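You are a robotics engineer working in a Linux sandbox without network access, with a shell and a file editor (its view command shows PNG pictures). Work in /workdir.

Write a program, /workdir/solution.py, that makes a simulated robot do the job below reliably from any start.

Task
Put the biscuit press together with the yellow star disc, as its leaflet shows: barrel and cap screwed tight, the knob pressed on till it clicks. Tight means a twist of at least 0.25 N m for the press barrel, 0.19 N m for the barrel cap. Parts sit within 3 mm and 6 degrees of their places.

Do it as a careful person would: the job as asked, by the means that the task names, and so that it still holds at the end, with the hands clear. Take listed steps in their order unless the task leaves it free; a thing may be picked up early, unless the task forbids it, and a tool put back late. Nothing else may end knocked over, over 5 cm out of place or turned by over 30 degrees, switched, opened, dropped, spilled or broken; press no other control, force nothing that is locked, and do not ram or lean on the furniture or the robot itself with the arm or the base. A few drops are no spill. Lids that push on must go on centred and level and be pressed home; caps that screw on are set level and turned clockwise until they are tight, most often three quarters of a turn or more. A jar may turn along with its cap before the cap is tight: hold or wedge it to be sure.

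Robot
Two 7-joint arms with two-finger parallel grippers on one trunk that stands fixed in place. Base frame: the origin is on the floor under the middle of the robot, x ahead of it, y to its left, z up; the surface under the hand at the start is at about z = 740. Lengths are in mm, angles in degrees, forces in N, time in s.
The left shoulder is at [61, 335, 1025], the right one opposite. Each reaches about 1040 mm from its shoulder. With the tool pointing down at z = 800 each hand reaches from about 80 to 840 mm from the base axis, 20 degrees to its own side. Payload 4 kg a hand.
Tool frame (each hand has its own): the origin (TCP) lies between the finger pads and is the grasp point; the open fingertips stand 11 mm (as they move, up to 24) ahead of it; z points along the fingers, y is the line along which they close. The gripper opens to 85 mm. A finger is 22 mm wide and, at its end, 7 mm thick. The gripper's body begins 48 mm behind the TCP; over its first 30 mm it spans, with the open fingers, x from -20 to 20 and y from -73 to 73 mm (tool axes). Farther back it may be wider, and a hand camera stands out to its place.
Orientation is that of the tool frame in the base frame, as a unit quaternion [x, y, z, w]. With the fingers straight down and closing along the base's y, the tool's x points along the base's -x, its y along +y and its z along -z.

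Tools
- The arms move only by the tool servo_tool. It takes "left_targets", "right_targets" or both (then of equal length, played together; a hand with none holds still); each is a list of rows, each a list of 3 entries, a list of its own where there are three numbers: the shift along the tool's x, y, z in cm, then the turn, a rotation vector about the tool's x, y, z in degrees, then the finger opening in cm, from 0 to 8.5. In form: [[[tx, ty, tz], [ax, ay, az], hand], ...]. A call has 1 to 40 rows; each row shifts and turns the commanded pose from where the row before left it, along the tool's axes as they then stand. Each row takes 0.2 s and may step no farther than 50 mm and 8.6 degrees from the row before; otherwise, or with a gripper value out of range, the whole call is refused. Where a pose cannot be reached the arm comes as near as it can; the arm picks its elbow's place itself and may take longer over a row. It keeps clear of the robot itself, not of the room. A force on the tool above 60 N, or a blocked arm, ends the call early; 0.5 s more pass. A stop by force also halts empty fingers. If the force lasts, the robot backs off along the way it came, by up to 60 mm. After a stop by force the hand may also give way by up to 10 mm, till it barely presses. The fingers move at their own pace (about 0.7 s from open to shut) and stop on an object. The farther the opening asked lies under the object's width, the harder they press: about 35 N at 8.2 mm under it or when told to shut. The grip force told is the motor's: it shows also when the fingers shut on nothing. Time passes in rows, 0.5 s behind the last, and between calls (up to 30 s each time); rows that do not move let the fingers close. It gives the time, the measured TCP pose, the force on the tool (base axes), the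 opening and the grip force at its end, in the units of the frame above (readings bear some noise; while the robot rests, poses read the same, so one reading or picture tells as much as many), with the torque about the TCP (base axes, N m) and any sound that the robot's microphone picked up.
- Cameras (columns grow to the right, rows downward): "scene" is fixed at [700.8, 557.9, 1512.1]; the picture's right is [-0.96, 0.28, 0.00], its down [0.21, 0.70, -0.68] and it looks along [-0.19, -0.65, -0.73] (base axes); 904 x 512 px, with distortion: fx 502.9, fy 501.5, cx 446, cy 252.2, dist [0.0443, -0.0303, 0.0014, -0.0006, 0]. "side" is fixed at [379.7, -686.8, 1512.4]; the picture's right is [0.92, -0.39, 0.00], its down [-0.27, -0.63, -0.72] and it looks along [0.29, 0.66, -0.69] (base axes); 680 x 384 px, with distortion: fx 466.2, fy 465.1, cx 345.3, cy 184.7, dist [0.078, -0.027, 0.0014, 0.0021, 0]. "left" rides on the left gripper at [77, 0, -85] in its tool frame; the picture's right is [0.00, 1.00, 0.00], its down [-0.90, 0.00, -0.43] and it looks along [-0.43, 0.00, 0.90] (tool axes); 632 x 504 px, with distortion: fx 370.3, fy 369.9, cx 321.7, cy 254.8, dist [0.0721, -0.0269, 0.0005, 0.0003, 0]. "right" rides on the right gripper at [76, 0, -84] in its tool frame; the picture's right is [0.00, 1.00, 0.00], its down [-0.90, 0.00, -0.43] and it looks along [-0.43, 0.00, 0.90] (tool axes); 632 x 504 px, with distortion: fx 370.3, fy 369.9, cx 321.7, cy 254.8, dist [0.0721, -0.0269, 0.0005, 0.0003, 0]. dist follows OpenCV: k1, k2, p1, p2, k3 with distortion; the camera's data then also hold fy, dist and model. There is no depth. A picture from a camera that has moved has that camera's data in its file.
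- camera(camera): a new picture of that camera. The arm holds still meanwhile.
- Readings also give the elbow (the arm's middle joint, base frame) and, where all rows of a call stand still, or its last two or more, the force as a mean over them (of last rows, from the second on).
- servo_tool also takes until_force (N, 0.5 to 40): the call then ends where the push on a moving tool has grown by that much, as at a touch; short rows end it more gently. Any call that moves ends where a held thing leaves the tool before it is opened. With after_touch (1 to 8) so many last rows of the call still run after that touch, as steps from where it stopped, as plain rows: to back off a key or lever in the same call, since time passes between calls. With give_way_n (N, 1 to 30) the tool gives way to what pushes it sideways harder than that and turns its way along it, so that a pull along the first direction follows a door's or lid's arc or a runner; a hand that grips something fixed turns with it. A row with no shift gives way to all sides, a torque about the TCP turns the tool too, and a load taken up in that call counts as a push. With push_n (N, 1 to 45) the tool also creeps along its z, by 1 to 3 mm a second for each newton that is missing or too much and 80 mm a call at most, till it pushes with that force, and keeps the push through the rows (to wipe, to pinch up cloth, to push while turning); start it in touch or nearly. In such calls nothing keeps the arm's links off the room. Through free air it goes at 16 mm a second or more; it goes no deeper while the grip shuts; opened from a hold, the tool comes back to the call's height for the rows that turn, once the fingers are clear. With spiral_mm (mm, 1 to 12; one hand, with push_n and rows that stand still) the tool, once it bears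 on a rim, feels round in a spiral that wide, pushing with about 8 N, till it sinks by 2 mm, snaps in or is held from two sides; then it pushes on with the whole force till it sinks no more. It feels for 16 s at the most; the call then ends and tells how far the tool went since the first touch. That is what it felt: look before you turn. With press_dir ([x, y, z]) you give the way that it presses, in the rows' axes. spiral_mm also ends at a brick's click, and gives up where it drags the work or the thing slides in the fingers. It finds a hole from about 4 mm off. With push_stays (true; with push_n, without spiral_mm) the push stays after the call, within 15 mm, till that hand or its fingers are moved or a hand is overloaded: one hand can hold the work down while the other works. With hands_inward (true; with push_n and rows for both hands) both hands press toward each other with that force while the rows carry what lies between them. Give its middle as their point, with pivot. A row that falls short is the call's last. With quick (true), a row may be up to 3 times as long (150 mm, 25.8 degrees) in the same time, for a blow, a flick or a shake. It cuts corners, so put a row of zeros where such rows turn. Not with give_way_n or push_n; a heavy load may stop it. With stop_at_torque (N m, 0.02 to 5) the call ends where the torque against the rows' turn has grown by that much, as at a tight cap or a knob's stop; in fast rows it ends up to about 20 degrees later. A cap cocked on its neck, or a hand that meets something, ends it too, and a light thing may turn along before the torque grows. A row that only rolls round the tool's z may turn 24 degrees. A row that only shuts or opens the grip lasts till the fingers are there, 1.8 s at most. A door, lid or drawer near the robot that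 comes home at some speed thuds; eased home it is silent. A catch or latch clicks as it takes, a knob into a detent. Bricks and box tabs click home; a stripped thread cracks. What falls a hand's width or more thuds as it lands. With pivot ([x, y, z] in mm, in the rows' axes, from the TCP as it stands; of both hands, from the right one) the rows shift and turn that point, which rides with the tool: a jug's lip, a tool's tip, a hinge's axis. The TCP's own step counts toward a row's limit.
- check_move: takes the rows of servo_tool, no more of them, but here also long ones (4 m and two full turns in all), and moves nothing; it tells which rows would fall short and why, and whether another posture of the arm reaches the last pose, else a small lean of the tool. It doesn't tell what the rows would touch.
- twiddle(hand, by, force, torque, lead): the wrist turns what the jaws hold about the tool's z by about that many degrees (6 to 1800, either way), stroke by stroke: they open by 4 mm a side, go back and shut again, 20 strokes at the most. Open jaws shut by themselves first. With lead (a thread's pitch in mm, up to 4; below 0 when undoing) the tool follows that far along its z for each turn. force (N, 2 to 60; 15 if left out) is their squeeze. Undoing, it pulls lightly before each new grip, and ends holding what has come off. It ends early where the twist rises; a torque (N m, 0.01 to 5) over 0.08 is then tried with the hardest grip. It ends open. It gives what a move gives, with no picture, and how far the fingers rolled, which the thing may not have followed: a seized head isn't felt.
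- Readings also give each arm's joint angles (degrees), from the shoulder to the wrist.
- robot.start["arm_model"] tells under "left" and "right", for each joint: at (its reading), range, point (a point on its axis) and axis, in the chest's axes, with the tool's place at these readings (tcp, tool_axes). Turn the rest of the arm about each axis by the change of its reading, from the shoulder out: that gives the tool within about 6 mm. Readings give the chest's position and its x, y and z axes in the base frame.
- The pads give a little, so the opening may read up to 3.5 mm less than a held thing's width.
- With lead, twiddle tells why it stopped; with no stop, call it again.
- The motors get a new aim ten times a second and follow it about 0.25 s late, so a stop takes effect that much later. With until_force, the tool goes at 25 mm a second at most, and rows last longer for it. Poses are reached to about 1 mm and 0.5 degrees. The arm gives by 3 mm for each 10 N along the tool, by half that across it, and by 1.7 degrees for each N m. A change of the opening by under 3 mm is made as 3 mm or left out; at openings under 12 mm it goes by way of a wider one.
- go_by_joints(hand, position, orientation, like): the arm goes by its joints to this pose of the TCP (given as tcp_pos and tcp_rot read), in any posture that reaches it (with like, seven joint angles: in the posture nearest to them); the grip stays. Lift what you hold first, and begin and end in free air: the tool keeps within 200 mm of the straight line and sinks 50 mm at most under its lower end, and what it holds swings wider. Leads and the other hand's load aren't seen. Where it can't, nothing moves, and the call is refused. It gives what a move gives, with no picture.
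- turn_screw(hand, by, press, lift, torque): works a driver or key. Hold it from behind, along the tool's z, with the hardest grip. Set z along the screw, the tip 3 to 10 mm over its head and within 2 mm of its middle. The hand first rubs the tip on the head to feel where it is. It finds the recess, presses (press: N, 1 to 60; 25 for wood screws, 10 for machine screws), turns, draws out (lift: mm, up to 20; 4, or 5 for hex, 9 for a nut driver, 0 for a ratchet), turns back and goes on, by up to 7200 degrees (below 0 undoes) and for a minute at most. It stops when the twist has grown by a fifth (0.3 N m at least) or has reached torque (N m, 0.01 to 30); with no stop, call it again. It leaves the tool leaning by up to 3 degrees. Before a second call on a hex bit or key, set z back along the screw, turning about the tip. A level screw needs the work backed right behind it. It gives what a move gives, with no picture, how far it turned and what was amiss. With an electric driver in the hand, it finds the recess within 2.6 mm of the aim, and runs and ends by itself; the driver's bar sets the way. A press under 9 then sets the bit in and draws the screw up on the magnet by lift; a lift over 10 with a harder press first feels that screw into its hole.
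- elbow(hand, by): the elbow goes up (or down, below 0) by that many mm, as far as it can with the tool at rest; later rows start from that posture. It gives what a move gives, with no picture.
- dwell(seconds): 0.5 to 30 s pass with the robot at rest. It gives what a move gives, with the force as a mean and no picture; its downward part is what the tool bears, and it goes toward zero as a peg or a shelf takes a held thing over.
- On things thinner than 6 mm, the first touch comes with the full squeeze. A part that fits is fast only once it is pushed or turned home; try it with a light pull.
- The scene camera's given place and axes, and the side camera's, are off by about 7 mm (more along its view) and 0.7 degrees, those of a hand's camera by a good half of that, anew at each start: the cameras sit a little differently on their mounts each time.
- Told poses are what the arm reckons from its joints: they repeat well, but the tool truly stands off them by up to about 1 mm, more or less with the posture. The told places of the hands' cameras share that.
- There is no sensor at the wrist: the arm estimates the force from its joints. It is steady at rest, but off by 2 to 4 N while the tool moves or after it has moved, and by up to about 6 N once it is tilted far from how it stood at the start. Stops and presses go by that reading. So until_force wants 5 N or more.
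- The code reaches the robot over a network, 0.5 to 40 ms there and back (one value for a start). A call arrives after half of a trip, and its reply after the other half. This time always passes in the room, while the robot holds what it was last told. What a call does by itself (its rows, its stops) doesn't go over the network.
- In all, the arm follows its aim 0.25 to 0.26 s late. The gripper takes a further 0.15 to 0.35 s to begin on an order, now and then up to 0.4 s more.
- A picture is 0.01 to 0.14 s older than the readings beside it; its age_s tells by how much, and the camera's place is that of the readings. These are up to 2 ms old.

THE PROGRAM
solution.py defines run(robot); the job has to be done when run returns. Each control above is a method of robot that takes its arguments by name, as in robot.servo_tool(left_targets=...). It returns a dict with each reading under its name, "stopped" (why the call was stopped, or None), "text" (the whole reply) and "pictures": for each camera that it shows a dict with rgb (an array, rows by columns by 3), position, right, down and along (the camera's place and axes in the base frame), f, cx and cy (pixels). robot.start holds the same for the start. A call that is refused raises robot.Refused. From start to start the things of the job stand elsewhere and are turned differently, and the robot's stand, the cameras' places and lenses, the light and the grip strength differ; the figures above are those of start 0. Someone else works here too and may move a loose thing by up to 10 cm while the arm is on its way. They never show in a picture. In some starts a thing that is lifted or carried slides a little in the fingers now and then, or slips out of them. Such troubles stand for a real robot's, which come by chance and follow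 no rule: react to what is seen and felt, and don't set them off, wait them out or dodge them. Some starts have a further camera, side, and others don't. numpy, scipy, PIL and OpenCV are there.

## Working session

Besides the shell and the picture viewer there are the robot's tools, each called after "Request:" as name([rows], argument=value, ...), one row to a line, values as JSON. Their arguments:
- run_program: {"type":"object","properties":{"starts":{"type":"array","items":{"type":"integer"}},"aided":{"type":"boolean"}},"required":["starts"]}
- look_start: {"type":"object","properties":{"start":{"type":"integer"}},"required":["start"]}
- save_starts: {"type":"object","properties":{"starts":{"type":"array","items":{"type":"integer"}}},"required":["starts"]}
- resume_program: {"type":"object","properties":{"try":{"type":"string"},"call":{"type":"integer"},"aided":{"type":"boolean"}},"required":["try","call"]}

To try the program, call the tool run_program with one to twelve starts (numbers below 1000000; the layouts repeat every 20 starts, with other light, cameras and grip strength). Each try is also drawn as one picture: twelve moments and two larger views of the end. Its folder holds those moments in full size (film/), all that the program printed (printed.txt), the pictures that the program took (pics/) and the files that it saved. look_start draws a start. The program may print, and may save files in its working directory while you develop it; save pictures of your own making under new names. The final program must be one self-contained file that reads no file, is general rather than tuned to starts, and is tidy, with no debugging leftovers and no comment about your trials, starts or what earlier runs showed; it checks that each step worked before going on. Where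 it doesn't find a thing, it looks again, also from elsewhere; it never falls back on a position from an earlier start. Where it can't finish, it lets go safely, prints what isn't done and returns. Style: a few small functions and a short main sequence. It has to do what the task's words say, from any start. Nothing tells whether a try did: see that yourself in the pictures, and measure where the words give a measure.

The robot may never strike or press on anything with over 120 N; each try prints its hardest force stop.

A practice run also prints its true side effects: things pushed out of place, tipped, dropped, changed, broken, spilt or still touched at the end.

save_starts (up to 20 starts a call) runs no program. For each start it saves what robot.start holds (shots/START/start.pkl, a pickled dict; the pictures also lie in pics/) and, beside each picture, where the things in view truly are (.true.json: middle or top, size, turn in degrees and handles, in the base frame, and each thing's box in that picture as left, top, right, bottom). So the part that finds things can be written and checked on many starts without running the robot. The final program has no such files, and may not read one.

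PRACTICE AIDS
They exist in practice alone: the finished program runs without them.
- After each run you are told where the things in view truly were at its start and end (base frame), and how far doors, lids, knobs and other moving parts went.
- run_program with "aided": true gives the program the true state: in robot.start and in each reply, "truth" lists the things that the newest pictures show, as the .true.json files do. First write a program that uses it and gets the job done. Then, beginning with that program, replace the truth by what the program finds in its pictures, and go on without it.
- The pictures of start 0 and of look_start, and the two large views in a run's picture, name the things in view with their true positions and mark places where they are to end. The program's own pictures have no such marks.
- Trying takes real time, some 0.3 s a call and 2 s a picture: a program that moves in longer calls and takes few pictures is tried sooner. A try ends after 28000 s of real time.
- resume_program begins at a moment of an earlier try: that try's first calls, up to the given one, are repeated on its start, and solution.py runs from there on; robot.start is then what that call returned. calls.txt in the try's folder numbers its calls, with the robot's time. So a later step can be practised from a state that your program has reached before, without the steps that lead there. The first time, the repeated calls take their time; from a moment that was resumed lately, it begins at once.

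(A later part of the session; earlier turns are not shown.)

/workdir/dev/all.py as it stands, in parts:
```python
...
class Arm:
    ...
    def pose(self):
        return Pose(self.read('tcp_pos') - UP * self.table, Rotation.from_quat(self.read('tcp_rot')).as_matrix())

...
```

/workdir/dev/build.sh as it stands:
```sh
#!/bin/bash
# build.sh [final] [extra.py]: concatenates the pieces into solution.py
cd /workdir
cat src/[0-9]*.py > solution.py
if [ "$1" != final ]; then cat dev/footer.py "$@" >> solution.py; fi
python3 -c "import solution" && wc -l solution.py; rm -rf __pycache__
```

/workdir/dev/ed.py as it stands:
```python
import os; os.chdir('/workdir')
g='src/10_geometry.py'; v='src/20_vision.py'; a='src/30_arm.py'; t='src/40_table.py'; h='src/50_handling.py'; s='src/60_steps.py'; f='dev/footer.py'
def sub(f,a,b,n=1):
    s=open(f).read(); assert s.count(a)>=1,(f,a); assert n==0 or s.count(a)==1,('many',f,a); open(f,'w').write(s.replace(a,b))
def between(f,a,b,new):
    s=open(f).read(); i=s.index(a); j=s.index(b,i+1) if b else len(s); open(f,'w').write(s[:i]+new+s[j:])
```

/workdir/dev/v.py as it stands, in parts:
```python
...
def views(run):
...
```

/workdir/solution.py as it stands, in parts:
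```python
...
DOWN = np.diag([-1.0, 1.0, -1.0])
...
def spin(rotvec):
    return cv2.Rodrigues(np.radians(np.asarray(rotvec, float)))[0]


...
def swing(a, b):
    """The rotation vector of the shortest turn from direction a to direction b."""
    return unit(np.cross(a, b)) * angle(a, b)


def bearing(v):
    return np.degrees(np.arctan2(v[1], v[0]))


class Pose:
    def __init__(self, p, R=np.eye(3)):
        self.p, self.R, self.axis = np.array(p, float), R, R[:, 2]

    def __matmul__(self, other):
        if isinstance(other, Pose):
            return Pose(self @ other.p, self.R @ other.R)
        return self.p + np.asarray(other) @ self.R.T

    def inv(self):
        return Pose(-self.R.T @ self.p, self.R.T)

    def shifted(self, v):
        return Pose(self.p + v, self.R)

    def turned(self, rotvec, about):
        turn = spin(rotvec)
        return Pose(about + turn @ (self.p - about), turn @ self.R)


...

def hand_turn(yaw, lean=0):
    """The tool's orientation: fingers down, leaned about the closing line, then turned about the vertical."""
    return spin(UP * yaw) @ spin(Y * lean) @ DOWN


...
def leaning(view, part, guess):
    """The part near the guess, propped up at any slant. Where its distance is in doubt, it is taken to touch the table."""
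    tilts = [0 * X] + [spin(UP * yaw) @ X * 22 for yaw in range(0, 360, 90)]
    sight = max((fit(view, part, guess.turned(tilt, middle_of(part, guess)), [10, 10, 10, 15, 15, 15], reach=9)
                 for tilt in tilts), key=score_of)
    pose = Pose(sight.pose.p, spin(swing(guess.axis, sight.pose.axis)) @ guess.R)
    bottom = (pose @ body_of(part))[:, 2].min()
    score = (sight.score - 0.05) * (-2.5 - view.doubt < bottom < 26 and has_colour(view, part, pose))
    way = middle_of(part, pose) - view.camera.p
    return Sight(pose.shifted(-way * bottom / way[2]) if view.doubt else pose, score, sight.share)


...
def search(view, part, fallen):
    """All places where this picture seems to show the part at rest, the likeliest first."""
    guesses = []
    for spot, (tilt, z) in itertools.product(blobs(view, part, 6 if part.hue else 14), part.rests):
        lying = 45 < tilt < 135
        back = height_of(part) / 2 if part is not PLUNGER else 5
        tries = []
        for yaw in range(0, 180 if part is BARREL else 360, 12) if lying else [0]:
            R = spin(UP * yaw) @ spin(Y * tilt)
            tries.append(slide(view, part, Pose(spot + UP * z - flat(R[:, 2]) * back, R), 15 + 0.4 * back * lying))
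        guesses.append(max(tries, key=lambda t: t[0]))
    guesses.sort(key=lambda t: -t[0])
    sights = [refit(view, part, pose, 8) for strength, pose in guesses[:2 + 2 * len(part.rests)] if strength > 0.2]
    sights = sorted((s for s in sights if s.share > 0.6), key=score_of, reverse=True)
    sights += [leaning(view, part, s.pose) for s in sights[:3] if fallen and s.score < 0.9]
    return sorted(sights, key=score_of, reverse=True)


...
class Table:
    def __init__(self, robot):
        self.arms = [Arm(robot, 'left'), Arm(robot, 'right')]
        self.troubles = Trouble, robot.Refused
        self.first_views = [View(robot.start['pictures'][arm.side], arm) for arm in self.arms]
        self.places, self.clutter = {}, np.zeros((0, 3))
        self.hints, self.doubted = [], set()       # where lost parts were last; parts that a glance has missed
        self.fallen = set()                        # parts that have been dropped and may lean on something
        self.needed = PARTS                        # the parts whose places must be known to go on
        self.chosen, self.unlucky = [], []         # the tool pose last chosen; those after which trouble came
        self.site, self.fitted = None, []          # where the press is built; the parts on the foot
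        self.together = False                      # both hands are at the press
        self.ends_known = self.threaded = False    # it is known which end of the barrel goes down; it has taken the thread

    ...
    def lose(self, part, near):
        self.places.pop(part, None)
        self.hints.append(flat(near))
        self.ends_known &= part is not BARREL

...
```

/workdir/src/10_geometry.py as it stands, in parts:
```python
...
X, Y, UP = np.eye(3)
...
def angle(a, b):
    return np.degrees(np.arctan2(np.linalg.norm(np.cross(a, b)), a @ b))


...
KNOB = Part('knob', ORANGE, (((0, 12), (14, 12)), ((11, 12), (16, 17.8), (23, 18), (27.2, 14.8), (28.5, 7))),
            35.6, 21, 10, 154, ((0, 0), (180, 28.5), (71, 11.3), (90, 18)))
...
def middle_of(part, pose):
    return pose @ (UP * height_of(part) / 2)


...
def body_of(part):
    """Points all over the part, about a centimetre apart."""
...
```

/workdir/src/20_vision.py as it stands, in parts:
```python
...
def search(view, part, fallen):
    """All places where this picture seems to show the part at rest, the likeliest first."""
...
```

```bash
cd /workdir; cat src/50_handling.py
```

```text
# ---------------------------------------------------------------- taking a part and putting it down

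def grip_on(part, yaw, lean, height=None, over=None):
    """The tool's pose in the part's frame: fingers on both sides of the axis, leaned against it."""
    R = hand_turn(yaw, lean)
    return Pose(UP * (height or part.grip) - R[:, 2] * (fingertip(part.width) - (over or part.over)), R)


def grips_on(part, pose):
    """(extra price, grip) for all ways to take the part: from its top if it stands, else as near to that as can be."""
    def all_round(leans, *shape):
        return [grip_on(part, yaw, lean, *shape) for yaw in range(0, 360, 10) for lean in leans]

    def across(leans, *shape):
        return [(abs(lean) / 3 + abs(skew) / 2, grip_on(part, yaw + skew, lean, *shape))
                for yaw, skew, lean in itertools.product((0, 180), (0, 8, -8, 20, -20), leans)]

    nearly_straight = (0, 8, -8, 16, -16, 26, -26)
    if part is DISC and not at_rest(part, pose):
        return [(3 * (8 - over), grip) for over in (8, 6, 4, 2) for grip in all_round(nearly_straight, part.grip, over)]
    if pose.axis[2] > 0.7:
        return [(0, grip) for grip in all_round((-35, -48) if part is BARREL else nearly_straight)]
    if pose.axis[2] < -0.7:
        grips = all_round((145, 132), 13, 10) if part is BARREL else all_round((135, -135), height_of(part) - 17, 11)
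        return [(10, grip) for grip in grips]
    slanted, square, backward = (35, -35, 48, -48, 60), (90, -90), (115, -115, 130, -130)
    if part is BARREL:
        good = across((-35, -48))
        poor = across((35, 48, 60, -60)) + across(square, 30) + across(square, 58) + across(square, 85)
    elif part is PLUNGER:
        good, poor = across(slanted, 70, 4) + across(slanted, 45, 4), across(square + backward, 50, 4)
    else:
        good, poor = across(slanted, 17, 11), across(square + backward, 17, 11)
    return good + [(extra + 20, grip) for extra, grip in poor]


def opening_for(part):
    return min(part.width + (16 if part is DISC else 26), 85)


def ways_to_take(table, part, pose, points):
    """Options to take the part that lies so. The barrel's ends look alike, so either may be taken for its top."""
    poses, options = [pose] + [end_for_end(part, pose)] * (part is BARREL and not table.ends_known), []
    for pose in poses:
        for arm, (extra, grip) in itertools.product(table.arms, grips_on(part, pose)):
            tool = pose @ grip
            if arm.part in (None, part) and tool.axis[2] < -0.3:
                cost = extra + price(arm, tool, hand_boxes(opening_for(part)), points)
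                options.append((cost, arm, [arm.drawn_in(tool.shifted(UP * 55)), tool], pose, grip))
    return options


def pick(table, part):
    """Takes the part off the table and gives the arm that holds it."""
    options = ways_to_take(table, part, table.places[part], table.obstacles([part]))
    arm, (above, planned), table.places[part], grip = table.choose(options, f'take the {part.name}')
    table.go(arm, above, opening_for(part))
    tool = table.find(arm, part) @ grip
    if apart(tool, planned) > 25 or lowest(hand_boxes(opening_for(part)), tool) < -0.7:
        raise Trouble(f'the {part.name} does not lie as it did')
    arm.move(arm.drawn_in(tool.shifted(UP * 28)))
    arm.move(tool, step=5, until_force=10)
    arm.trim(tool, 0.8)
    if apart(arm.pose, table.find(arm, part, least=0.4) @ grip) > 5:
        raise Trouble(f'the {part.name} is not between the fingers')
    arm.fingers(part.width - 9)
    if not arm.grips(part.width):
        raise Trouble(f'the fingers did not close on the {part.name}')
    pose = table.places.pop(part)
    table.fallen.discard(part)
    arm.part, arm.hold, arm.hold_unsure = part, arm.pose.inv() @ pose, part is DISC and not at_rest(part, pose)
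    if part is DISC and pose.p[2] > 18:
        table.clutter = np.concatenate([table.clutter, pose @ rings([(-5, 20)], 16)])
    arm.hold = arm.hold.turned(swing(arm.hold.axis, arm.hold.axis * [1, 0, 1]), arm.pinch).shifted(-Y * arm.pinch[1])
    arm.rise(25)
    return arm


def measure_hold(arm, view):
    """Finds how the part now sits in the fingers."""
    part, tool = arm.part, view.tool
    held, best = tool @ arm.hold, Sight(None, 0, 0)
    for tilt, drop in itertools.product((0, 6, -6, 14, -14, 25, -25), (0, 6)):
        guess = held.turned(tool.R[:, 1] * tilt, tool @ arm.pinch).shifted(-UP * drop)
        sight = fit(view, part, guess, [4, 0.6, 4, 0.6, 5, 0.6], tool.R, reach=9)
        best = max(best, sight._replace(score=sight.score - angle(sight.pose.axis, held.axis) / 150), key=score_of)
        if best.score > 0.8:
            break
    if best.score > 0.4:
        arm.hold = tool.inv() @ best.pose
    arm.hold_unsure = best.score <= 0.4


def carrying(arm, spot, yaw, axis=-UP):
    """The tool's pose that has the held part's underside at the spot; upright, unless another axis is asked for."""
    R = hand_turn(yaw) @ spin(swing(arm.hold.axis, axis))
    return Pose(spot - R @ arm.hold.p, R)


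def free_spots(table, but=()):
    """(price, spot) for bare spots in front of the robot, the roomiest first."""
    points = flat(table.obstacles(but))
    spots = [np.array([x, y, 0.0]) for x in range(400, 620, 20) for y in range(-200, 201, 20)]
    room = [np.linalg.norm(points - spot, axis=1).min(initial=150) for spot in spots]
    return sorted(((1500 / (r + 1) + np.linalg.norm(spot - [480, 0, 0]) / 15, spot) for r, spot in zip(room, spots)),
                  key=lambda entry: entry[0])


def set_down(table, arm, spots):
    """Stands the held part on one of the (price, spot) entries. If it can't stand, it is laid ready for a better grip."""
    part, points, options = arm.part, table.obstacles(), []
    under = -lowest(hand_boxes(part.width), arm.hold.inv())
    upright = angle(arm.hold.axis, -UP) < 72 and under < 12
    axis, z = (-UP, max(under, 0)) if upright else (X * np.sign(arm.hold.axis[0]), radius_of(part))

    def resting(tool):
        pose = tool @ arm.hold
        tilt, height = (0, 0) if upright else min(part.rests, key=lambda rest: abs(rest[0] - 80))
        return Pose(flat(pose.p) + UP * height, spin(UP * bearing(pose.axis)) @ spin(Y * tilt))

    for (extra, spot), yaw in itertools.product(spots, range(0, 360, 20)):
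        tool = carrying(arm, spot + UP * (z + 2), yaw, axis)
        cost = extra + price(arm, tool, arm.boxes(), points)
        if cost < np.inf and not upright:
            cost += min(way[0] for way in ways_to_take(table, part, resting(tool), points))
        options.append((cost, arm, [tool.shifted(UP * 25), tool], spot, yaw))
    _, (above, _), spot, yaw = table.choose(options, f'set the {part.name} down')
    table.go(arm, above)
    view = table.look(arm)
    if upright and not arm.camera_doubt:
        measure_hold(arm, view)
    arm.move(carrying(arm, spot + UP * (z + 18), yaw, axis))
    arm.lower(arm.pose.p[2] - 16, 24)
    table.places[part] = resting(arm.pose)
    arm.let_go(part.width + 24)
    arm.rise(45)


def put_aside(table, arm):
    set_down(table, arm, free_spots(table)[:48:6])


def well_held(arm):
    """Whether the part is held from above, so that the camera shows its underside; the disc, by the very fingertips."""
    if arm.hold_unsure or arm.part is DISC and arm.hold.p[2] < fingertip(DISC.width) - 1.5:
        return False
    return angle(arm.hold.axis, -UP) < (56 if arm.part is BARREL and arm.hold.axis[0] < 0 else 32)


def fetch(table, part):
    """Gives an arm that holds the part well, which may take putting it down and a new grip."""
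    arm = next((arm for arm in table.arms if arm.part is part), None)
    if arm and arm.tangled:
        put_aside(table, arm)
    for _ in range(4):
        arm = arm if arm and arm.part else pick(table, part)
        if well_held(arm):
            return arm
        put_aside(table, arm)
    raise Trouble(f'the {part.name} can not be held well')
```

```bash
cd /workdir; cat src/60_steps.py; cat dev/footer.py
```

```text
# ---------------------------------------------------------------- the steps

# entry: height of the part's underside where it meets the press; loose: where it comes to rest before it is made fast,
# give or take play; top: height to be felt when it is home, with the fingers open by feeler; twist: N m to tighten it.
Joint = namedtuple('Joint', 'entry loose play top feeler twist')
JOINTS = {DISC: Joint(25, 12, 0, 17, 0, 0), BARREL: Joint(28, 21.8, 1.6, 132, 36, 0.38),
          PLUNGER: Joint(132, 17, 15, 164, 0, 0), CAP: Joint(164, 127, 10, 136, 36, 0.32),
          KNOB: Joint(164, 155, 4.5, 183, 0, 0)}
RIM = 25


def upright_at(table, arms, spot, opening, what):
    """An arm and a clear pose for it with the fingers straight down at the spot."""
    tools, points = [Pose(spot, hand_turn(yaw)) for yaw in range(0, 360, 15)], table.obstacles([FOOT] + table.fitted)
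    arm, (tool,) = table.choose([(price(arm, tool, hand_boxes(opening), points), arm, [tool])
                                 for arm in arms for tool in tools], what)
    return arm, tool


def feel_table(table, arm):
    """Touches the bare table to learn its height as this arm reckons it."""
    _, tool = upright_at(table, [arm], free_spots(table)[0][1] + UP * 45, 0, 'feel the table')
    table.go(arm, tool, 0)
    arm.lower(fingertip(0) + 2, 40)
    height = arm.pose.p[2] - fingertip(0)
    arm.rise(30)
    if abs(height) > 15:
        raise Trouble('the table is not felt where it is seen')
    arm.table += height


def holds_on_foot(table, spot, but):
    """Options to hold the foot from the side, low enough to leave the top to the other hand."""
    points, options = table.obstacles(but), []
    for arm, heading in itertools.product(table.arms, range(30, 150, 10)):
        R = hand_turn(180 - arm.sign * heading, 66)
        tool = Pose(spot + UP * 17.5 - 14 * R[:, 2], R)
        back = tool.shifted(-65 * tool.axis)
        cost = price(arm, tool, hand_boxes(76), points) + price(arm, back, hand_boxes(76), points)
        options.append((cost / 2, arm, [back, tool]))
    return options


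def place_foot(table):
    """Stands the empty foot where both arms get at it and nothing is in their way, unless it is there."""
    if table.fitted or table.site and FOOT in table.places and np.linalg.norm(table.places[FOOT].p - table.site.p) < 20:
        return
    spots = [(extra + abs(spot[1]) / 15 + min(hold[0] for hold in holds_on_foot(table, spot, [FOOT, DISC, BARREL])), spot)
             for extra, spot in free_spots(table, [FOOT])[:40]]
    set_down(table, fetch(table, FOOT), sorted(spots, key=lambda entry: entry[0])[:3])
    table.site = table.places[FOOT]


def calibrate(table, arm):
    """Learns how the hand's camera really sits, from views of the foot from all round."""
    place_foot(table)
    sightings, shift = [], (0, 25, -25, 45)[len(table.unlucky) % 4]
    for roll, height, aside in ((60, 140, 60), (60, 55, 0), (150, 70, -35), (240, 55, 0), (240, 140, 60)):
        foot = table.places[FOOT].p
        R = hand_turn(bearing(foot - arm.shoulder) + arm.sign * (roll + shift))
        tool = Pose(foot + UP * height + R[:, 1] * aside, R)
        while gap(hand_boxes(85), tool, table.obstacles()) < 15:
            tool = tool.shifted(UP * 10)
        table.go(arm, tool, 85)
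        view = table.look(arm)
        pose = table.see(arm, view, FOOT)
        sightings.append((table.unblocked(view, arm, FOOT, pose), pose))
    if sum(shows_underside(*sighting) for sighting in sightings) > 2:
        table.places[FOOT], table.site = end_for_end(FOOT, pose), None
        raise Trouble('the foot stands upside down')
    error, table.places[FOOT], residual = camera_error_from(sightings)
    if residual > 2.5:
        raise Trouble('the views of the foot do not agree')
    arm.camera_error, arm.camera_doubt = error, 0


def feel_in(arm, foot, yaw):
    """Lowers the held part into the press, trying spots round its axis till the part goes in.

    A barrel that stops high everywhere stays: its thread has caught, and the foot has come along to each spot.
    """
    joint = JOINTS[arm.part]
    hops = [0 * X, 0 * X] + [spin(UP * (a + 20 * r)) @ X * r for r in (1.5, 3) for a in range(0, 360, 60)]
    for turn, hop in enumerate(hops):
        if turn:
            arm.rise(joint.entry + 3 - (arm.pose @ arm.hold).p[2])
        if turn == 1 and arm.part is BARREL:
            measure_hold(arm, arm.look())
        start = carrying(arm, foot + hop + UP * (joint.entry + 3), yaw)
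        arm.move(start, step=5, until_force=10)
        arm.trim(start)
        home = start.p[2] - 3 - (joint.entry - joint.loose)
        if arm.lower(home + joint.play, start.p[2] - home + 5):
            break
    else:
        if arm.part is not BARREL:
            raise Trouble(f'the {arm.part.name} does not go in')
    arm.rise(0.8)


def dip_in(arm, foot, yaw):
    """The fingers don't fit into the foot: dips one edge of the disc in and slides it against the wall, to drop from there."""
    tool = carrying(arm, foot + UP * (RIM + 3), yaw, np.array([np.copysign(0.31, arm.hold.axis[0]), 0, -0.95]))
    tool = tool.shifted(UP * max(RIM + 1 - lowest(hand_boxes(DISC.width), tool), 0))
    ahead = unit(flat(tool.R @ arm.hold.axis))
    arm.move(tool.shifted(UP * 8 - ahead * 5))
    arm.move(tool.shifted(-ahead * 5), step=3, until_force=10)
    arm.trim(tool.shifted(-ahead * 5), 0.7)
    arm.move(tool.shifted(ahead * 6), step=1.5, until_force=10)


def insert(table, part):
    """Brings the part over the press, sees how it sits in the fingers, lowers it and lets go of it there."""
    arm, joint, options = fetch(table, part), JOINTS[part], []
    foot, points = table.places[FOOT].p, table.obstacles([FOOT] + table.fitted)
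    for yaw, side in itertools.product(range(0, 360, 15), (65, -65)):
        home = carrying(arm, foot + UP * joint.loose, yaw)
        aside = carrying(arm, foot + UP * (joint.entry + 25), yaw).shifted(flat(home.R @ [-20, side, -110]))
        cost = price(arm, home, arm.boxes(), points) + price(arm, aside, arm.boxes(), points)
        options.append((cost, arm, [aside, home], yaw))
    _, (aside, _), yaw = table.choose(options, f'bring the {part.name} to the press')
    table.go(arm, aside)
    view = table.look(arm)
    measure_hold(arm, view)
    if not well_held(arm):
        raise Trouble(f'the {part.name} does not sit well in the fingers')
    planned, foot = foot, table.see(arm, view, FOOT).p
    if np.linalg.norm(foot - planned) > 20:
        raise Trouble('the foot has moved')
    arm.move(carrying(arm, foot + UP * (joint.entry + 12), yaw))
    (dip_in if part is DISC else feel_in)(arm, foot, yaw)
    arm.let_go(part.width + 14)
    table.fitted.append(part)
    arm.rise(40)


def feel_top(table, part, force=6):
    """Presses on the top of the press and tells by how much it stands too high."""
    joint = JOINTS[part]
    level = joint.top + fingertip(joint.feeler)
    clear = max(joint.top, 164 * (PLUNGER in table.fitted), RIM) + 40
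    arm, tool = upright_at(table, table.arms, table.places[FOOT].p + UP * (clear + 24), 36, 'feel the press')
    table.go(arm, tool, 60)
    over = Pose(table.find(arm, FOOT).p + UP * (clear + 10), tool.R)
    arm.asked = joint.feeler
    arm.move(over)
    arm.fingers(joint.feeler)
    arm.lower(level + joint.loose - part.seat + 1.2, arm.pose.p[2] - level + 6)
    if force > 6:
        arm.touch(30, force)
    height = arm.pose.p[2] - level
    arm.rise(clear - joint.top)
    return height


def centre(table, part, off):
    """Closes the fingers round a part that is caught on the press from three sides, so that it drops in."""
    spot = table.places[FOOT].p + UP * max(part.seat + off, RIM) + grip_on(part, 0, 0).p
    arm, tool = upright_at(table, table.arms, spot, 76, f'centre the {part.name}')
    table.go(arm, tool.shifted(UP * 50), part.width + 20)
    tool = Pose(table.find(arm, FOOT).p + UP * spot[2], tool.R)
    for turn in (0, 60, -60):
        arm.move(tool.turned(UP * turn, tool.p), step=5, until_force=10)
        arm.trim(tool)
        arm.fingers(part.width - 5)
        arm.fingers(part.width + 20)
    arm.rise(50)


def twist_tight(table, turner, holder, part):
    """Turns the part till it stops, then on in small steps till the holding hand feels the whole twist."""
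    twist, start, joint = JOINTS[part].twist, turner.pose, turner.joints[6]
    for _ in range(4):
        turner.reply = turner.robot.twiddle(hand=turner.side, by=1200, force=20, torque=twist - 0.05, lead=2.5)
        turner.asked = turner.opening
        table.threaded |= 'the twist' in turner.reply['text']
        turner.unwind(joint)
        turner.move(start)
        turner.trim(start)
        turner.fingers(0)
        rest = holder.torque()
        felt = any(not turner.send([[[0, 0, 0], [0, 0, 0.75], 0]] * 2) and rest - holder.torque() > twist for _ in range(12))
        turner.fingers(part.width + 14)
        turner.move(start)
        if felt:
            return
    raise Trouble(f'the {part.name} does not get tight')


def screw(table, part):
    """One hand holds the foot while the other screws the part tight from above."""
    options, foot = [], table.places[FOOT].p
    height = JOINTS[part].top + (3 if part is BARREL else 7)
    for (cost, holder, poses), flip in itertools.product(holds_on_foot(table, foot, [FOOT] + table.fitted), (45, 225)):
        turner, yaw = table.other(holder), bearing(poses[1].axis) + flip
        sweep = [Pose(foot + UP * height, hand_turn(yaw - by)) for by in (0, 65, 130)]
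        cost += max(price(turner, tool, hand_boxes(72), table.obstacles([FOOT] + table.fitted)) for tool in sweep)
        options.append((cost, holder, poses, sweep[0]))
    holder, (back, side), top = table.choose(options, f'hold the foot for the {part.name}')
    turner = table.other(holder)
    table.go(turner, top.shifted(UP * 75), 76)
    moved = table.find(turner, FOOT).p - foot
    top, back, side = top.shifted(moved), back.shifted(moved), side.shifted(moved)
    table.together = True
    table.go(holder, back, 76)
    off = table.find(holder, FOOT).p - foot - moved
    if np.linalg.norm(off) > 8:
        raise Trouble('the foot has moved')
    side = side.shifted(side.R[:, 1] * (off @ side.R[:, 1]))
    holder.move(side, step=8, until_force=12)
    holder.trim(side, 0.8)
    holder.fingers(0)
    if not holder.grips(FOOT.width):
        raise Trouble('the fingers did not close on the foot')
    turner.move(top.shifted(UP * 40))
    turner.move(top, step=6, until_force=10)
    turner.trim(top)
    twist_tight(table, turner, holder, part)
    withdraw(table)


def withdraw(table):
    """Opens the empty hands and draws them back along their fingers, the upper one first."""
    for arm in sorted(table.arms, key=lambda arm: -arm.pose.p[2]):
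        if arm.part and not arm.grips(arm.part.width):
            spot = flat((arm.pose @ arm.hold).p)
            if FOOT in table.places and np.linalg.norm(spot - table.places[FOOT].p) < 20:
                table.fitted.append(arm.part)
            else:
                table.lose(arm.part, spot)
            table.fallen.add(arm.part)
            arm.part = None
        if arm.pose.p[2] < 230:
            if not arm.part:
                arm.let_go(max(arm.asked, arm.opening + 14))
            arm.send(arm.rows([arm.drawn_in(arm.pose.shifted(65 * (UP if arm.part else -arm.pose.axis)))], step=20))
    table.together = False


def fit_part(table, part):
    """Puts the part in, feels that it sits, makes it fast in the way that it takes and feels that it is home."""
    joint = JOINTS[part]
    place_foot(table)
    if part not in table.fitted:
        table.arms[0].clicked = table.arms[1].clicked = False
        insert(table, part)
    off = feel_top(table, part)
    if off < -2.5:
        table.fitted.remove(part)
        table.lose(part, table.places[FOOT].p)
        table.fallen.add(part)
        raise Trouble(f'the {part.name} is not in the press')
    if part is BARREL and off < 2.4 and not table.threaded:
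        table.fitted.remove(part)
        table.places[part], table.ends_known = end_for_end(part, table.seat(part)), True
        raise Trouble('the barrel does not meet the thread, so its other end goes down')
    if off > joint.loose - part.seat + 2:
        centre(table, part, off)
        raise Trouble(f'the {part.name} was caught {off:.0f} mm over its place')
    if joint.twist:
        screw(table, part)
    if joint.loose > part.seat and abs(feel_top(table, part, 28 if part is KNOB else 6)) > 2:
        raise Trouble(f'the {part.name} has not gone home')
    if part is KNOB and not any(arm.clicked for arm in table.arms):
        raise Trouble('the knob has not clicked')


def attempt(table, step, subject):
    """Does a step; after a trouble it draws back, finds everything anew and tries again in another way."""
    table.unlucky, table.needed = [], PARTS
    for turn in range(15):
        try:
            if turn:
                withdraw(table)
            if table.missing(table.needed):
                table.survey(urgent=(FOOT, subject))
            return step(table, subject)
        except table.troubles as trouble:
            print(f'Trouble: {trouble}.')
            table.unlucky += table.chosen
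    raise Trouble


def stand_back(table):
    """Puts down what is still held and takes both hands away."""
    with contextlib.suppress(*table.troubles):
        withdraw(table)
    for arm in table.arms:
        with contextlib.suppress(*table.troubles):
            if arm.part:
                put_aside(table, arm)
        with contextlib.suppress(*table.troubles):
            table.park(arm)


def run(robot):
    table, to_do = Table(robot), list(PARTS[1:])
    with contextlib.suppress(*table.troubles):
        for arm in table.arms:
            arm.untangle()
        for step, arm in itertools.product((feel_table, calibrate), table.arms):
            attempt(table, step, arm)
        while to_do:
            attempt(table, fit_part, to_do[0])
            to_do.pop(0)
    stand_back(table)
    print(f'Not done: {", ".join(part.name for part in to_do)}.' if to_do else 'The press is put together.')


# ================= development logging (not part of the final program) =================
import time as _time, pickle as _pickle, traceback as _tb
np.set_printoptions(precision=1, suppress=True, linewidth=220)
_NAMES={'foot':'biscuit press foot','press':'biscuit press foot','yellow disc':'yellow star disc','barrel':'press barrel','plunger':'press plunger','cap':'barrel cap','knob':'plunger knob'}
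class _D: t=0; truth=[]; log=None; views=[]; depth=0; n=0; calls=0; table=None
def _L(*a):
    if _D.log is None: _D.log=open('log.txt','w')
    print('%6.1f c%d'%(_D.t,_D.calls),'  '*_D.depth,*a,file=_D.log,flush=True)
def _tr(part):
    for t in _D.truth:
        if t['name']==_NAMES[part.name]: return t
def _cmp(part,pose):
    t=_tr(part)
    if not t: return ''
    p=[q for q in PARTS if _NAMES[q.name]==t['name']][0]
    return 'err %s true %s tilt %s yaw %s'%(middle_of(p,pose)+UP*740-t['centre'],t['centre'],t['tilt'],t['yaw'])
def _ps(p): return '%s yaw %.0f lean %.1f'%(p.p,bearing(spin(swing(p.axis,-UP))@-p.R[:,0]),angle(p.axis,-UP))
_STD=('time','left_','right_','chest','right joints','left joints')
def _extra(r): return ' | '.join(l for l in r['text'].split('\n') if not l.startswith(_STD))[:400]
class _Robot:
    def __init__(s,r): s._r=r; s.start=r.start; s.Refused=r.Refused
    def __getattr__(s,k):
        f=getattr(s._r,k)
        def g(**kw):
            try: r=f(**kw)
            except s.Refused as e: _L('REFUSED',k,e); raise
            _D.calls+=1
            if 'time' in r: _D.t=r['time']
            if k=='camera':
                _D.truth=r.get('truth') or []
                if isinstance(_D.truth,dict): _D.truth=_D.truth['things']
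            elif k=='check_move':
                if 'every row is in reach' not in r['text']: _L('check',list(kw)[0][:1],r['text'].replace('\n',' ')[:260])
            else:
                sd='left' if 'left_targets' in kw or kw.get('hand')=='left' else 'right'
                if k=='dwell': _L('dwell T',r['left_ft_torque'],r['right_ft_torque'],'F',r['left_wrist_force'],r['right_wrist_force'],_extra(r))
                else:
                    p=Pose(np.array(r[sd+'_tcp_pos'])-UP*740,Rotation.from_quat(r[sd+'_tcp_rot']).as_matrix())
                    _L('.',sd[0].upper(),k[:5],len(kw.get(sd+'_targets',[])),{a:b for a,b in kw.items() if 'targets' not in a and a not in('hand','position','orientation','like')} or '',_ps(p),'w',r[sd+'_gripper_width'],'F',r[sd+'_wrist_force'],'J',np.array(r[sd+'_joint angles']).round().astype(int),'ez',round(r[sd+'_elbow'][2]-740),_extra(r).replace('the force on the tool changed by as much as was asked; the commanded pose now','force')[:300])
            return r
        return g
def _wrap(owner,name,before=None,after=None):
    f=owner[name] if isinstance(owner,dict) else getattr(owner,name)
    def g(*a,**k):
        if before: _L('>',name,before(*a,**k))
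        _D.depth+=bool(before)
        try: r=f(*a,**k)
        except Trouble as e:
            if not hasattr(e,'seen'): e.seen=1; _L('TROUBLE in',name,e)
            raise
        finally: _D.depth-=bool(before)
        if after:
            m=after(r,*a,**k)
            if m is not None: _L('=',name,m)
        return r
    if isinstance(owner,dict): owner[name]=g
    else: setattr(owner,name,g)
def _nm(*a,**k): return ' '.join(getattr(x,'name',getattr(x,'side','')) for x in a if isinstance(x,(Part,Arm)))
_G=globals()
for _n in ('pick','set_down','feel_table','place_foot','calibrate','insert','screw','withdraw','fit_part','centre'): _wrap(_G,_n,_nm)
_wrap(_G,'feel_top',_nm,lambda r,*a:'%.1f'%r)
_wrap(Table,'survey',_nm,lambda r,t,*a,**k:'; '.join('%s %s ax %s'%(p.name,q.p,q.axis) for p,q in t.places.items())+' clutter %d'%len(t.clutter))
_wrap(Table,'lose',None,lambda r,t,p,near:'LOST %s %s'%(p.name,near))
_wrap(Table,'see',None,lambda r,t,arm,v,p,*a:'%s %s score %.2f share %.2f %s'%(p.name,r.p,_D.last.score,_D.last.share,_cmp(p,r)))
_wrap(Table,'choose',None,lambda r,t,options,what:'%s price %.0f of %d/%d'%(what,[o[0] for o in options if o[2] is r[1]][0],sum(o[0]<np.inf for o in options),len(options)))
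def _keep(r,*a): _D.last=r
_wrap(_G,'refit',None,_keep)
def _keepfit(r,*a,**k): _D.fits.append(r.score)
_D.fits=[]
_wrap(_G,'fit',None,_keepfit)
def _mh0(arm,v): _D.fits=[]; _D.h0=arm.hold; return ''
_wrap(_G,'measure_hold',_mh0,lambda r,arm,v:'%s moved %s (underside %s) turned %s scores %s %s'%(arm.part.name,arm.hold@(UP*arm.part.grip)-_D.h0@(UP*arm.part.grip),arm.hold.p-_D.h0.p,swing(_D.h0.axis,arm.hold.axis),' '.join('%.2f'%x for x in _D.fits),_cmp(arm.part,v.tool@arm.hold)))
_wrap(_G,'camera_error_from',None,lambda r,*a:'%s %s foot %s res %.2f'%(r[0].p,np.round(rotvec_of(r[0].R),2).tolist(),r[1].p,r[2]))
_View=View.__init__
def _view(self,picture,arm):
    _View(self,picture,arm)
    t=_D.table
    e=dict(n=len(_D.views),call=_D.calls,side=arm.side,pic={k:v for k,v in picture.items() if k!='rgb'},png=cv2.imencode('.png',picture['rgb'])[1].tobytes(),table=arm.table,w=arm.opening,error=(arm.camera_error.p,arm.camera_error.R),mount=(arm.mount.p,arm.mount.R),doubt=arm.camera_doubt,truth=_D.truth,part=arm.part and arm.part.name,hold=arm.part and (arm.hold.p,arm.hold.R),places={p.name:(q.p,q.R) for p,q in t.places.items()},fitted=[p.name for p in t.fitted])
    _D.views.append(e); _L('view',e['n'],arm.side)
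View.__init__=_view
_Table=Table.__init__
def _table(self,robot): _D.table=self; self.places={}; self.fitted=[]; _Table(self,robot)
Table.__init__=_table
_run=run
def run(robot):
    t0=_time.process_time()
    try: _run(_Robot(robot))
    except Exception: _L(_tb.format_exc()); print(_tb.format_exc()[-700:])
    finally:
        _pickle.dump(_D.views,open('views.pkl','wb')); print('t=%.0f calls=%d views=%d cpu=%.0f'%(_D.t,_D.calls,len(_D.views),_time.process_time()-t0))
```

```bash
cd /workdir; ls; ls runs 2>/dev/null | tail -3; cat dev/lg.sh; cat dev/exp_drop.py; dev/lg.sh 048_start158 'TROUBLE|survey|LOST|DROP|view' 400 220 | tail -50
```

```text
dev
pics
runs
shots
solution.py
src
start0
048_start160
048_start161
048_start162
#!/bin/bash
# lg.sh run [from-pattern] [lines] [width]: the log, compact
f=/workdir/runs/$1/log.txt
sed -n "/${2:-view 0 }/,\$p" $f | sed -e 's/stopped in row \([0-9]*\) (\(left\|right\) hand): force lies on the row.s line, as far along as the tool got/STOP \1/' -e "s/{'until_force': \([0-9]*\)}/uf\1/" -e 's/  */ /g' -e 's/ servo / /' | head -${3:-100} | cut -c1-${4:-200}
import random as _rnd
_done=set(); _DROP=(FOOT,DISC,PLUNGER,CAP,KNOB)
_send=Arm.send
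def _dropping(self,rows,**stops):
    if self.part in _DROP and self.part not in _done and len(rows)>=7 and not stops:
        _done.add(self.part); r=_rnd.Random(int(self.pose.p[0]*100)); k=r.randrange(2,len(rows))
        z=[[0,0,0],[0,0,0],8.5]
        rows=rows[:k]+[[q[0],q[1],8.5] for q in rows[k:k+3]]+[z]
        self.reply=self.robot.servo_tool(**{self.side+'_targets':rows[-40:]})
        print('dropped',self.part.name,self.pose.p.round()); _L('DROPPED',self.part.name)
        return _send(self,[[[0,0,0],[0,0,0],self.asked/10]]) or _send(self,[[[0,0,0],[0,0,0],self.asked/10]])
    return _send(self,rows,**stops)
Arm.send=_dropping
```

```bash
cd /workdir; ls runs | tail -8; ls runs/048_start158; grep -E 'TROUBLE|survey|LOST|DROP|view' runs/048_start158/log.txt | tail -45 | cut -c1-260
```

```text
047_start156
047_start157
048_start140
048_start158
048_start159
048_start160
048_start161
048_start162
calls.txt
film
film.png
log.txt
pics
printed.txt
solution.py
views.pkl
 512.7 c302        view 54 right
 515.9 c305        view 55 right
 521.1 c311      view 56 right
 537.0 c321      view 57 right
 555.1 c331        view 58 left
 558.1 c334        view 59 left
 565.0 c339      DROPPED cap
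 566.5 c340      TROUBLE in insert the cap slipped out of the fingers
 566.5 c340    = lose LOST cap [462.5  36.4   0. ]
 570.2 c343  > survey 
 571.4 c346    view 60 left
 580.5 c351    view 61 right
 584.4 c354    view 62 right
 584.4 c354  = survey knob [513.7  66.1   0. ] ax [0. 0. 1.]; foot [405.  -0.   0.] ax [0. 0. 1.]; cap [474.7  26.8   0. ] ax [0. 0. 1.] clutter 380
 589.5 c357        view 63 right
 592.6 c360        view 64 right
 600.8 c366      view 65 right
 615.4 c376      view 66 right
 633.8 c385      view 67 left
 637.4 c387      view 68 right
 737.6 c421      view 69 left
 754.1 c430        view 70 left
 757.0 c433        view 71 left
 763.6 c438      DROPPED knob
 764.9 c439      TROUBLE in insert the knob slipped out of the fingers
 764.9 c439    = lose LOST knob [485.6  40.7   0. ]
 768.2 c442  > survey 
 769.9 c445    view 72 left
 777.7 c450    view 73 right
 781.4 c453    view 74 right
 781.4 c453  = survey foot [406.1   0.4   0. ] ax [0. 0. 1.]; knob [612.  102.4   8.6] ax [-0.3 -0.8  0.4] clutter 380
 781.4 c453        TROUBLE in choose there is no way to take the knob
 781.4 c453        TROUBLE in choose there is no way to take the knob
 781.4 c453        TROUBLE in choose there is no way to take the knob
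 781.4 c453        TROUBLE in choose there is no way to take the knob
 781.4 c453        TROUBLE in choose there is no way to take the knob
 781.4 c453        TROUBLE in choose there is no way to take the knob
 781.4 c453        TROUBLE in choose there is no way to take the knob
 781.4 c453        TROUBLE in choose there is no way to take the knob
 781.4 c453        TROUBLE in choose there is no way to take the knob
 781.4 c453        TROUBLE in choose there is no way to take the knob
 781.4 c453        TROUBLE in choose there is no way to take the knob
 781.4 c453        TROUBLE in choose there is no way to take the knob
 781.4 c453        TROUBLE in choose there is no way to take the knob
 781.4 c453        TROUBLE in choose there is no way to take the knob
```

```bash
cd /workdir/dev; export OMP_NUM_THREADS=1; cat v.py | head -40; python3 v.py 048_start158 72 73 74; sed -n '/ 768.2 c442/,/781.4 c453        TROUBLE/p' ../runs/048_start158/log.txt | cut -c1-220 | head -30
```

```text
"""Loads the logged views of a run."""
from load import *
import pickle, mont
BY={p.name:p for p in PARTS}
def views(run):
    out=[]
    for e in pickle.load(open(f'/workdir/runs/{run}/views.pkl','rb')):
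        rgb=cv2.imdecode(np.frombuffer(e['png'],np.uint8),1)
        arm=types.SimpleNamespace(table=e['table'],camera_error=Pose(*e['error']),mount=Pose(*e['mount']),opening=e['w'],camera_doubt=e['doubt'])
        v=View(dict(e['pic'],rgb=rgb),arm); v.raw=rgb; v.e=e
        v.places={BY[k]:Pose(*q) for k,q in e['places'].items()}; v.part=BY.get(e['part']); v.hold=Pose(*e['hold']) if e['hold'] else None
        out.append(v)
    return out
def show(run,ns,cols=3,w=632):
    V=views(run); ims=[]
    for n in ns:
        v=V[n]; items=[(p,q) for p,q in v.places.items() if in_view(v,p,q)>0.3]+([(v.part,v.tool@v.hold)] if v.part else [])
        ims.append(overlay(v,items,mask=False))
    mont.mont(ims,'/workdir/dev/m1.png',cols,w,int(w*504/632),ns)
def load_view(e):
    rgb=cv2.imdecode(np.frombuffer(e['png'],np.uint8),1)
    arm=types.SimpleNamespace(table=e['table'],camera_error=Pose(*e['error']),mount=Pose(*e['mount']),opening=e['w'],camera_doubt=e['doubt'])
    v=View(dict(e['pic'],rgb=rgb),arm); v.raw=rgb; v.e=e
    v.places={BY[k]:Pose(*q) for k,q in e['places'].items()}; v.part=BY.get(e['part']); v.hold=Pose(*e['hold']) if e['hold'] else None
    return v
if __name__=='__main__':
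    show(sys.argv[1],[int(a) for a in sys.argv[2:]])
 768.2 c442    . L servo 5  [489.9  30.4 227.8] yaw 111 lean 7.7 w 40.5 F [1.2, -0.5, 0.5] J [48 38 21 69 -8 81 40] ez 615 
 768.2 c442  > survey 
 768.2 c443    = choose look over the table price 1 of 110/110
 769.9 c444    . L servo 3  [502.1  14.4 300.3] yaw 120 lean 0.4 w 85.3 F [-0.2, -0.4, 1.2] J [ 46  34  21  62 -12  86  33] ez 633 
 769.9 c445    view 72 left
 774.2 c446    . L servo 14  [440.1 500.6 275.6] yaw 120 lean 0.3 w 85.3 F [0.4, -1.1, 1.3] J [  0  18  33  94 -10  72  95] ez 685 
 775.0 c447    . L elbow 0 {'by': 300} [439.7 499.9 275.2] yaw 120 lean 0.3 w 85.3 F [0.6, -1.7, 0.9] J [  1  18  33  94 -10  71  95] ez 685 left hand out of reach, approached as far as the arm can: row 1
 775.0 c448    = choose look over the table price 6 of 65/65
 777.7 c449    . R servo 11  [ 646.2 -211.8  300.2] yaw -120 lean 0.2 w 85.3 F [-0.9, 2.7, 0.1] J [15 42  9 45 -6 93 52] ez 595 
 777.7 c450    view 73 right
 777.7 c451    = choose look over the table price 8 of 77/77
 781.4 c452    . R servo 9  [584.   49.1 297.6] yaw -120 lean 15.0 w 85.3 F [0.4, 2.2, 0.7] J [ 36  38   7  55 -12  74  31] ez 615 
 781.4 c453    view 74 right
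 781.4 c453  = survey foot [406.1   0.4   0. ] ax [0. 0. 1.]; knob [612.  102.4   8.6] ax [-0.3 -0.8  0.4] clutter 380
 781.4 c453  > fit_part knob
 781.4 c453    > place_foot 
 781.4 c453    > insert knob
 781.4 c453      > pick knob
 781.4 c453        TROUBLE in choose there is no way to take the knob
```

View /workdir/dev/m1.png

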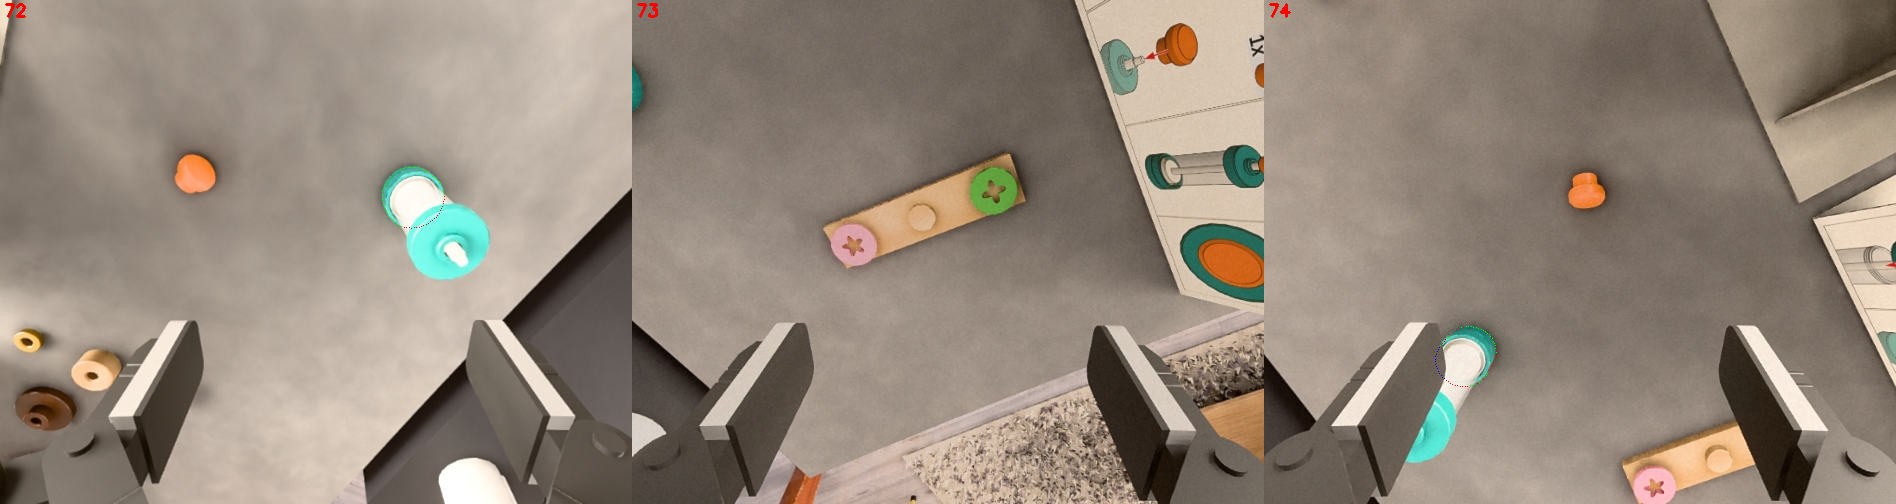

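```bash
cd /workdir/dev; export OMP_NUM_THREADS=1; python3 - <<'E'
from v import *
V=views('048_start158')
for n in (72,73,74):
    v=V[n]
    for t in v.e['truth']:
        if 'knob' in t['name']: print(n,t)
    for f in (False,True):
        for s in search(v,KNOB,f)[:4]: print(n,f,s.pose.p.round(1),s.pose.axis.round(2),round(angle(s.pose.axis,UP)),round(s.score,2),round(s.share,2),middle_of(KNOB,s.pose).round(1),(s.pose@body_of(KNOB))[:,2].min().round(1))
E
```

```text
72 {'name': 'plunger knob', 'centre': [607.0, 89.0, 756.0], 'size': [36.0, 36.0, 29.0], 'yaw': -153.0, 'tilt': 67, 'foot_top_z': [729.0, 782.0]}
72 False [611.8 102.5  11.3] [-0.34 -0.88  0.33] 71 1.0 1.0 [606.8  89.9  15.9] -0.0
72 False [607.2  90.5  28.5] [ 0.  0. -1.] 180 0.89 1.0 [607.2  90.5  14.2] 0.0
72 False [611.4 102.3  18. ] [-0.35 -0.94  0.  ] 90 0.77 1.0 [606.4  88.9  18. ] 0.1
72 False [667.8 483.6  11.3] [ 0.13 -0.94  0.33] 71 0.73 0.81 [669.6 470.2  15.9] -0.0
72 True [611.8 102.5  11.3] [-0.34 -0.88  0.33] 71 1.0 1.0 [606.8  89.9  15.9] -0.0
72 True [607.5  92.3  32. ] [-0.06 -0.2  -0.98] 168 0.95 1.0 [606.6  89.4  18. ] 2.6
72 True [611.7 101.7  11.3] [-0.35 -0.85  0.4 ] 66 0.95 1.0 [606.7  89.6  17. ] 0.3
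72 True [607.2  90.5  28.5] [ 0.  0. -1.] 180 0.89 1.0 [607.2  90.5  14.2] 0.0
73 {'name': 'plunger knob', 'centre': [607.0, 89.0, 756.0], 'size': [36.0, 36.0, 29.0], 'yaw': -153.0, 'tilt': 67, 'foot_top_z': [729.0, 782.0]}
73 False [ 832.3 -217.9   18. ] [ 0.98 -0.18  0.  ] 90 0.5 1.0 [ 846.3 -220.5   18. ] 0.1
73 False [ 853.5 -434.7   18. ] [-0.97  0.23  0.  ] 90 0.49 1.0 [ 839.7 -431.4   18. ] 0.1
73 False [ 839.7 -432.9    0. ] [0. 0. 1.] 0 0.45 1.0 [ 839.7 -432.9   14.2] 0.0
73 False [ 848.2 -446.9   11.3] [-0.49  0.81  0.33] 71 0.44 1.0 [ 841.2 -435.4   15.9] -0.0
73 True [ 832.3 -217.9   18. ] [ 0.98 -0.18  0.  ] 90 0.5 1.0 [ 846.3 -220.5   18. ] 0.1
73 True [ 852.5 -433.8   19.4] [-0.93  0.33  0.15] 81 0.49 1.0 [ 839.2 -429.1   21.5] 4.7
73 True [ 853.5 -434.7   18. ] [-0.97  0.23  0.  ] 90 0.49 1.0 [ 839.7 -431.4   18. ] 0.1
73 True [ 839.7 -432.9    0. ] [0. 0. 1.] 0 0.45 1.0 [ 839.7 -432.9   14.2] 0.0
74 {'name': 'plunger knob', 'centre': [607.0, 89.0, 756.0], 'size': [36.0, 36.0, 29.0], 'yaw': -153.0, 'tilt': 67, 'foot_top_z': [729.0, 782.0]}
74 False [612.5 102.8  11.3] [-0.36 -0.88  0.33] 71 0.93 1.0 [607.4  90.3  15.9] -0.0
74 False [607.5  90.5   0. ] [0. 0. 1.] 0 0.51 1.0 [607.5  90.5  14.2] 0.0
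74 False [613.5 103.3  18. ] [-0.43 -0.9   0.  ] 90 0.5 1.0 [607.4  90.4  18. ] 0.1
74 False [607.2  90.9  28.5] [ 0.  0. -1.] 180 0.47 1.0 [607.2  90.9  14.2] 0.0
74 True [612.3 102.5   8.6] [-0.34 -0.84  0.43] 65 0.94 1.0 [607.5  90.6  14.7] -2.2
74 True [612.5 102.8  11.3] [-0.36 -0.88  0.33] 71 0.93 1.0 [607.4  90.3  15.9] -0.0
74 True [612.6 102.8  13.4] [-0.36 -0.87  0.35] 70 0.91 1.0 [607.5  90.4  18.3] 2.1
74 True [607.5  90.5   0. ] [0. 0. 1.] 0 0.51 1.0 [607.5  90.5  14.2] 0.0
```

```bash
cd /workdir/dev; export OMP_NUM_THREADS=1; python3 - <<'E'
from v import *
V=views('048_start158')
s=search(V[74],KNOB,True)[0]
print('y axis of the leaning pose', s.pose.R[:,1].round(2))
E
python3 - <<'E'
from ed import *
sub(g,'''def hand_turn(yaw, lean=0):
    """The tool's orientation: fingers down, leaned about the closing line, then turned about the vertical."""
    return spin(UP * yaw) @ spin(Y * lean) @ DOWN
''','''def hand_turn(yaw, lean=0):
    """The tool's orientation: fingers down, leaned about the closing line, then turned about the vertical."""
    return tipped(yaw, lean) @ DOWN
''')
sub(g,'''class Pose:
''','''def tipped(yaw, tilt):
    """The orientation whose z is tipped from upright toward the bearing yaw; its y stays level."""
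    return spin(UP * yaw) @ spin(Y * tilt)


class Pose:
''')
sub(v,'''    pose = Pose(sight.pose.p, spin(swing(guess.axis, sight.pose.axis)) @ guess.R)
''','''    axis = sight.pose.axis
    pose = Pose(sight.pose.p, spin(swing(guess.axis, axis)) @ guess.R if abs(axis[2]) > 0.7 else tipped(bearing(axis), angle(axis, UP)))
''')
sub(v,'''            R = spin(UP * yaw) @ spin(Y * tilt)
''','''            R = tipped(yaw, tilt)
''')
sub(v,'''    sights += [leaning(view, part, s.pose) for s in sights[:3] if fallen and s.score < 0.9]
''','''    sights += [leaning(view, part, s.pose) for s in sights[:3] if fallen and sights[0].score < 0.9]
''')
sub(h,'''spin(UP * bearing(pose.axis)) @ spin(Y * tilt))''','''tipped(bearing(pose.axis), tilt))''')
sub(h,'''    arm, (above, planned), table.places[part], grip''','''    if part in table.fallen and all(option[0] == np.inf for option in options):
        table.lose(part, table.places[part].p)
    arm, (above, planned), table.places[part], grip''')
sub(h,'''least=0.4) @ grip) > 5:''','''least=0.4) @ grip) > 5 + arm.camera_doubt:''')
sub(t,'''self.troubles = Trouble, robot.Refused''','''self.troubles = Trouble, robot.Refused, cv2.error, np.linalg.LinAlgError''')
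E
cd ..; dev/build.sh dev/exp_drop.py; awk 'length>130' solution.py | head -20 | cut -c1-170
```

```text
y axis of the leaning pose [-0.2   0.51  0.84]
1520 solution.py
    pose = Pose(sight.pose.p, spin(swing(guess.axis, axis)) @ guess.R if abs(axis[2]) > 0.7 else tipped(bearing(axis), angle(axis, UP)))
        hand = other.pose @ np.concatenate([np.linspace(*corners(box).reshape(2, 4, 3), 6) for box in other.boxes()]).reshape(-1, 3)
_NAMES={'foot':'biscuit press foot','press':'biscuit press foot','yellow disc':'yellow star disc','barrel':'press barrel','plunger':'press plunger','cap':'barrel cap','kn
                if k=='dwell': _L('dwell T',r['left_ft_torque'],r['right_ft_torque'],'F',r['left_wrist_force'],r['right_wrist_force'],_extra(r))
                    _L('.',sd[0].upper(),k[:5],len(kw.get(sd+'_targets',[])),{a:b for a,b in kw.items() if 'targets' not in a and a not in('hand','position','orientation'
for _n in ('pick','set_down','feel_table','place_foot','calibrate','insert','screw','withdraw','fit_part','centre'): _wrap(_G,_n,_nm)
_wrap(Table,'survey',_nm,lambda r,t,*a,**k:'; '.join('%s %s ax %s'%(p.name,q.p,q.axis) for p,q in t.places.items())+' clutter %d'%len(t.clutter))
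_wrap(Table,'choose',None,lambda r,t,options,what:'%s price %.0f of %d/%d'%(what,[o[0] for o in options if o[2] is r[1]][0],sum(o[0]<np.inf for o in options),len(options)
_wrap(_G,'measure_hold',_mh0,lambda r,arm,v:'%s moved %s (underside %s) turned %s scores %s %s'%(arm.part.name,arm.hold@(UP*arm.part.grip)-_D.h0@(UP*arm.part.grip),arm.ho
_wrap(_G,'camera_error_from',None,lambda r,*a:'%s %s foot %s res %.2f'%(r[0].p,np.round(rotvec_of(r[0].R),2).tolist(),r[1].p,r[2]))
    e=dict(n=len(_D.views),call=_D.calls,side=arm.side,pic={k:v for k,v in picture.items() if k!='rgb'},png=cv2.imencode('.png',picture['rgb'])[1].tobytes(),table=arm.tab
        _pickle.dump(_D.views,open('views.pkl','wb')); print('t=%.0f calls=%d views=%d cpu=%.0f'%(_D.t,_D.calls,len(_D.views),_time.process_time()-t0))
```

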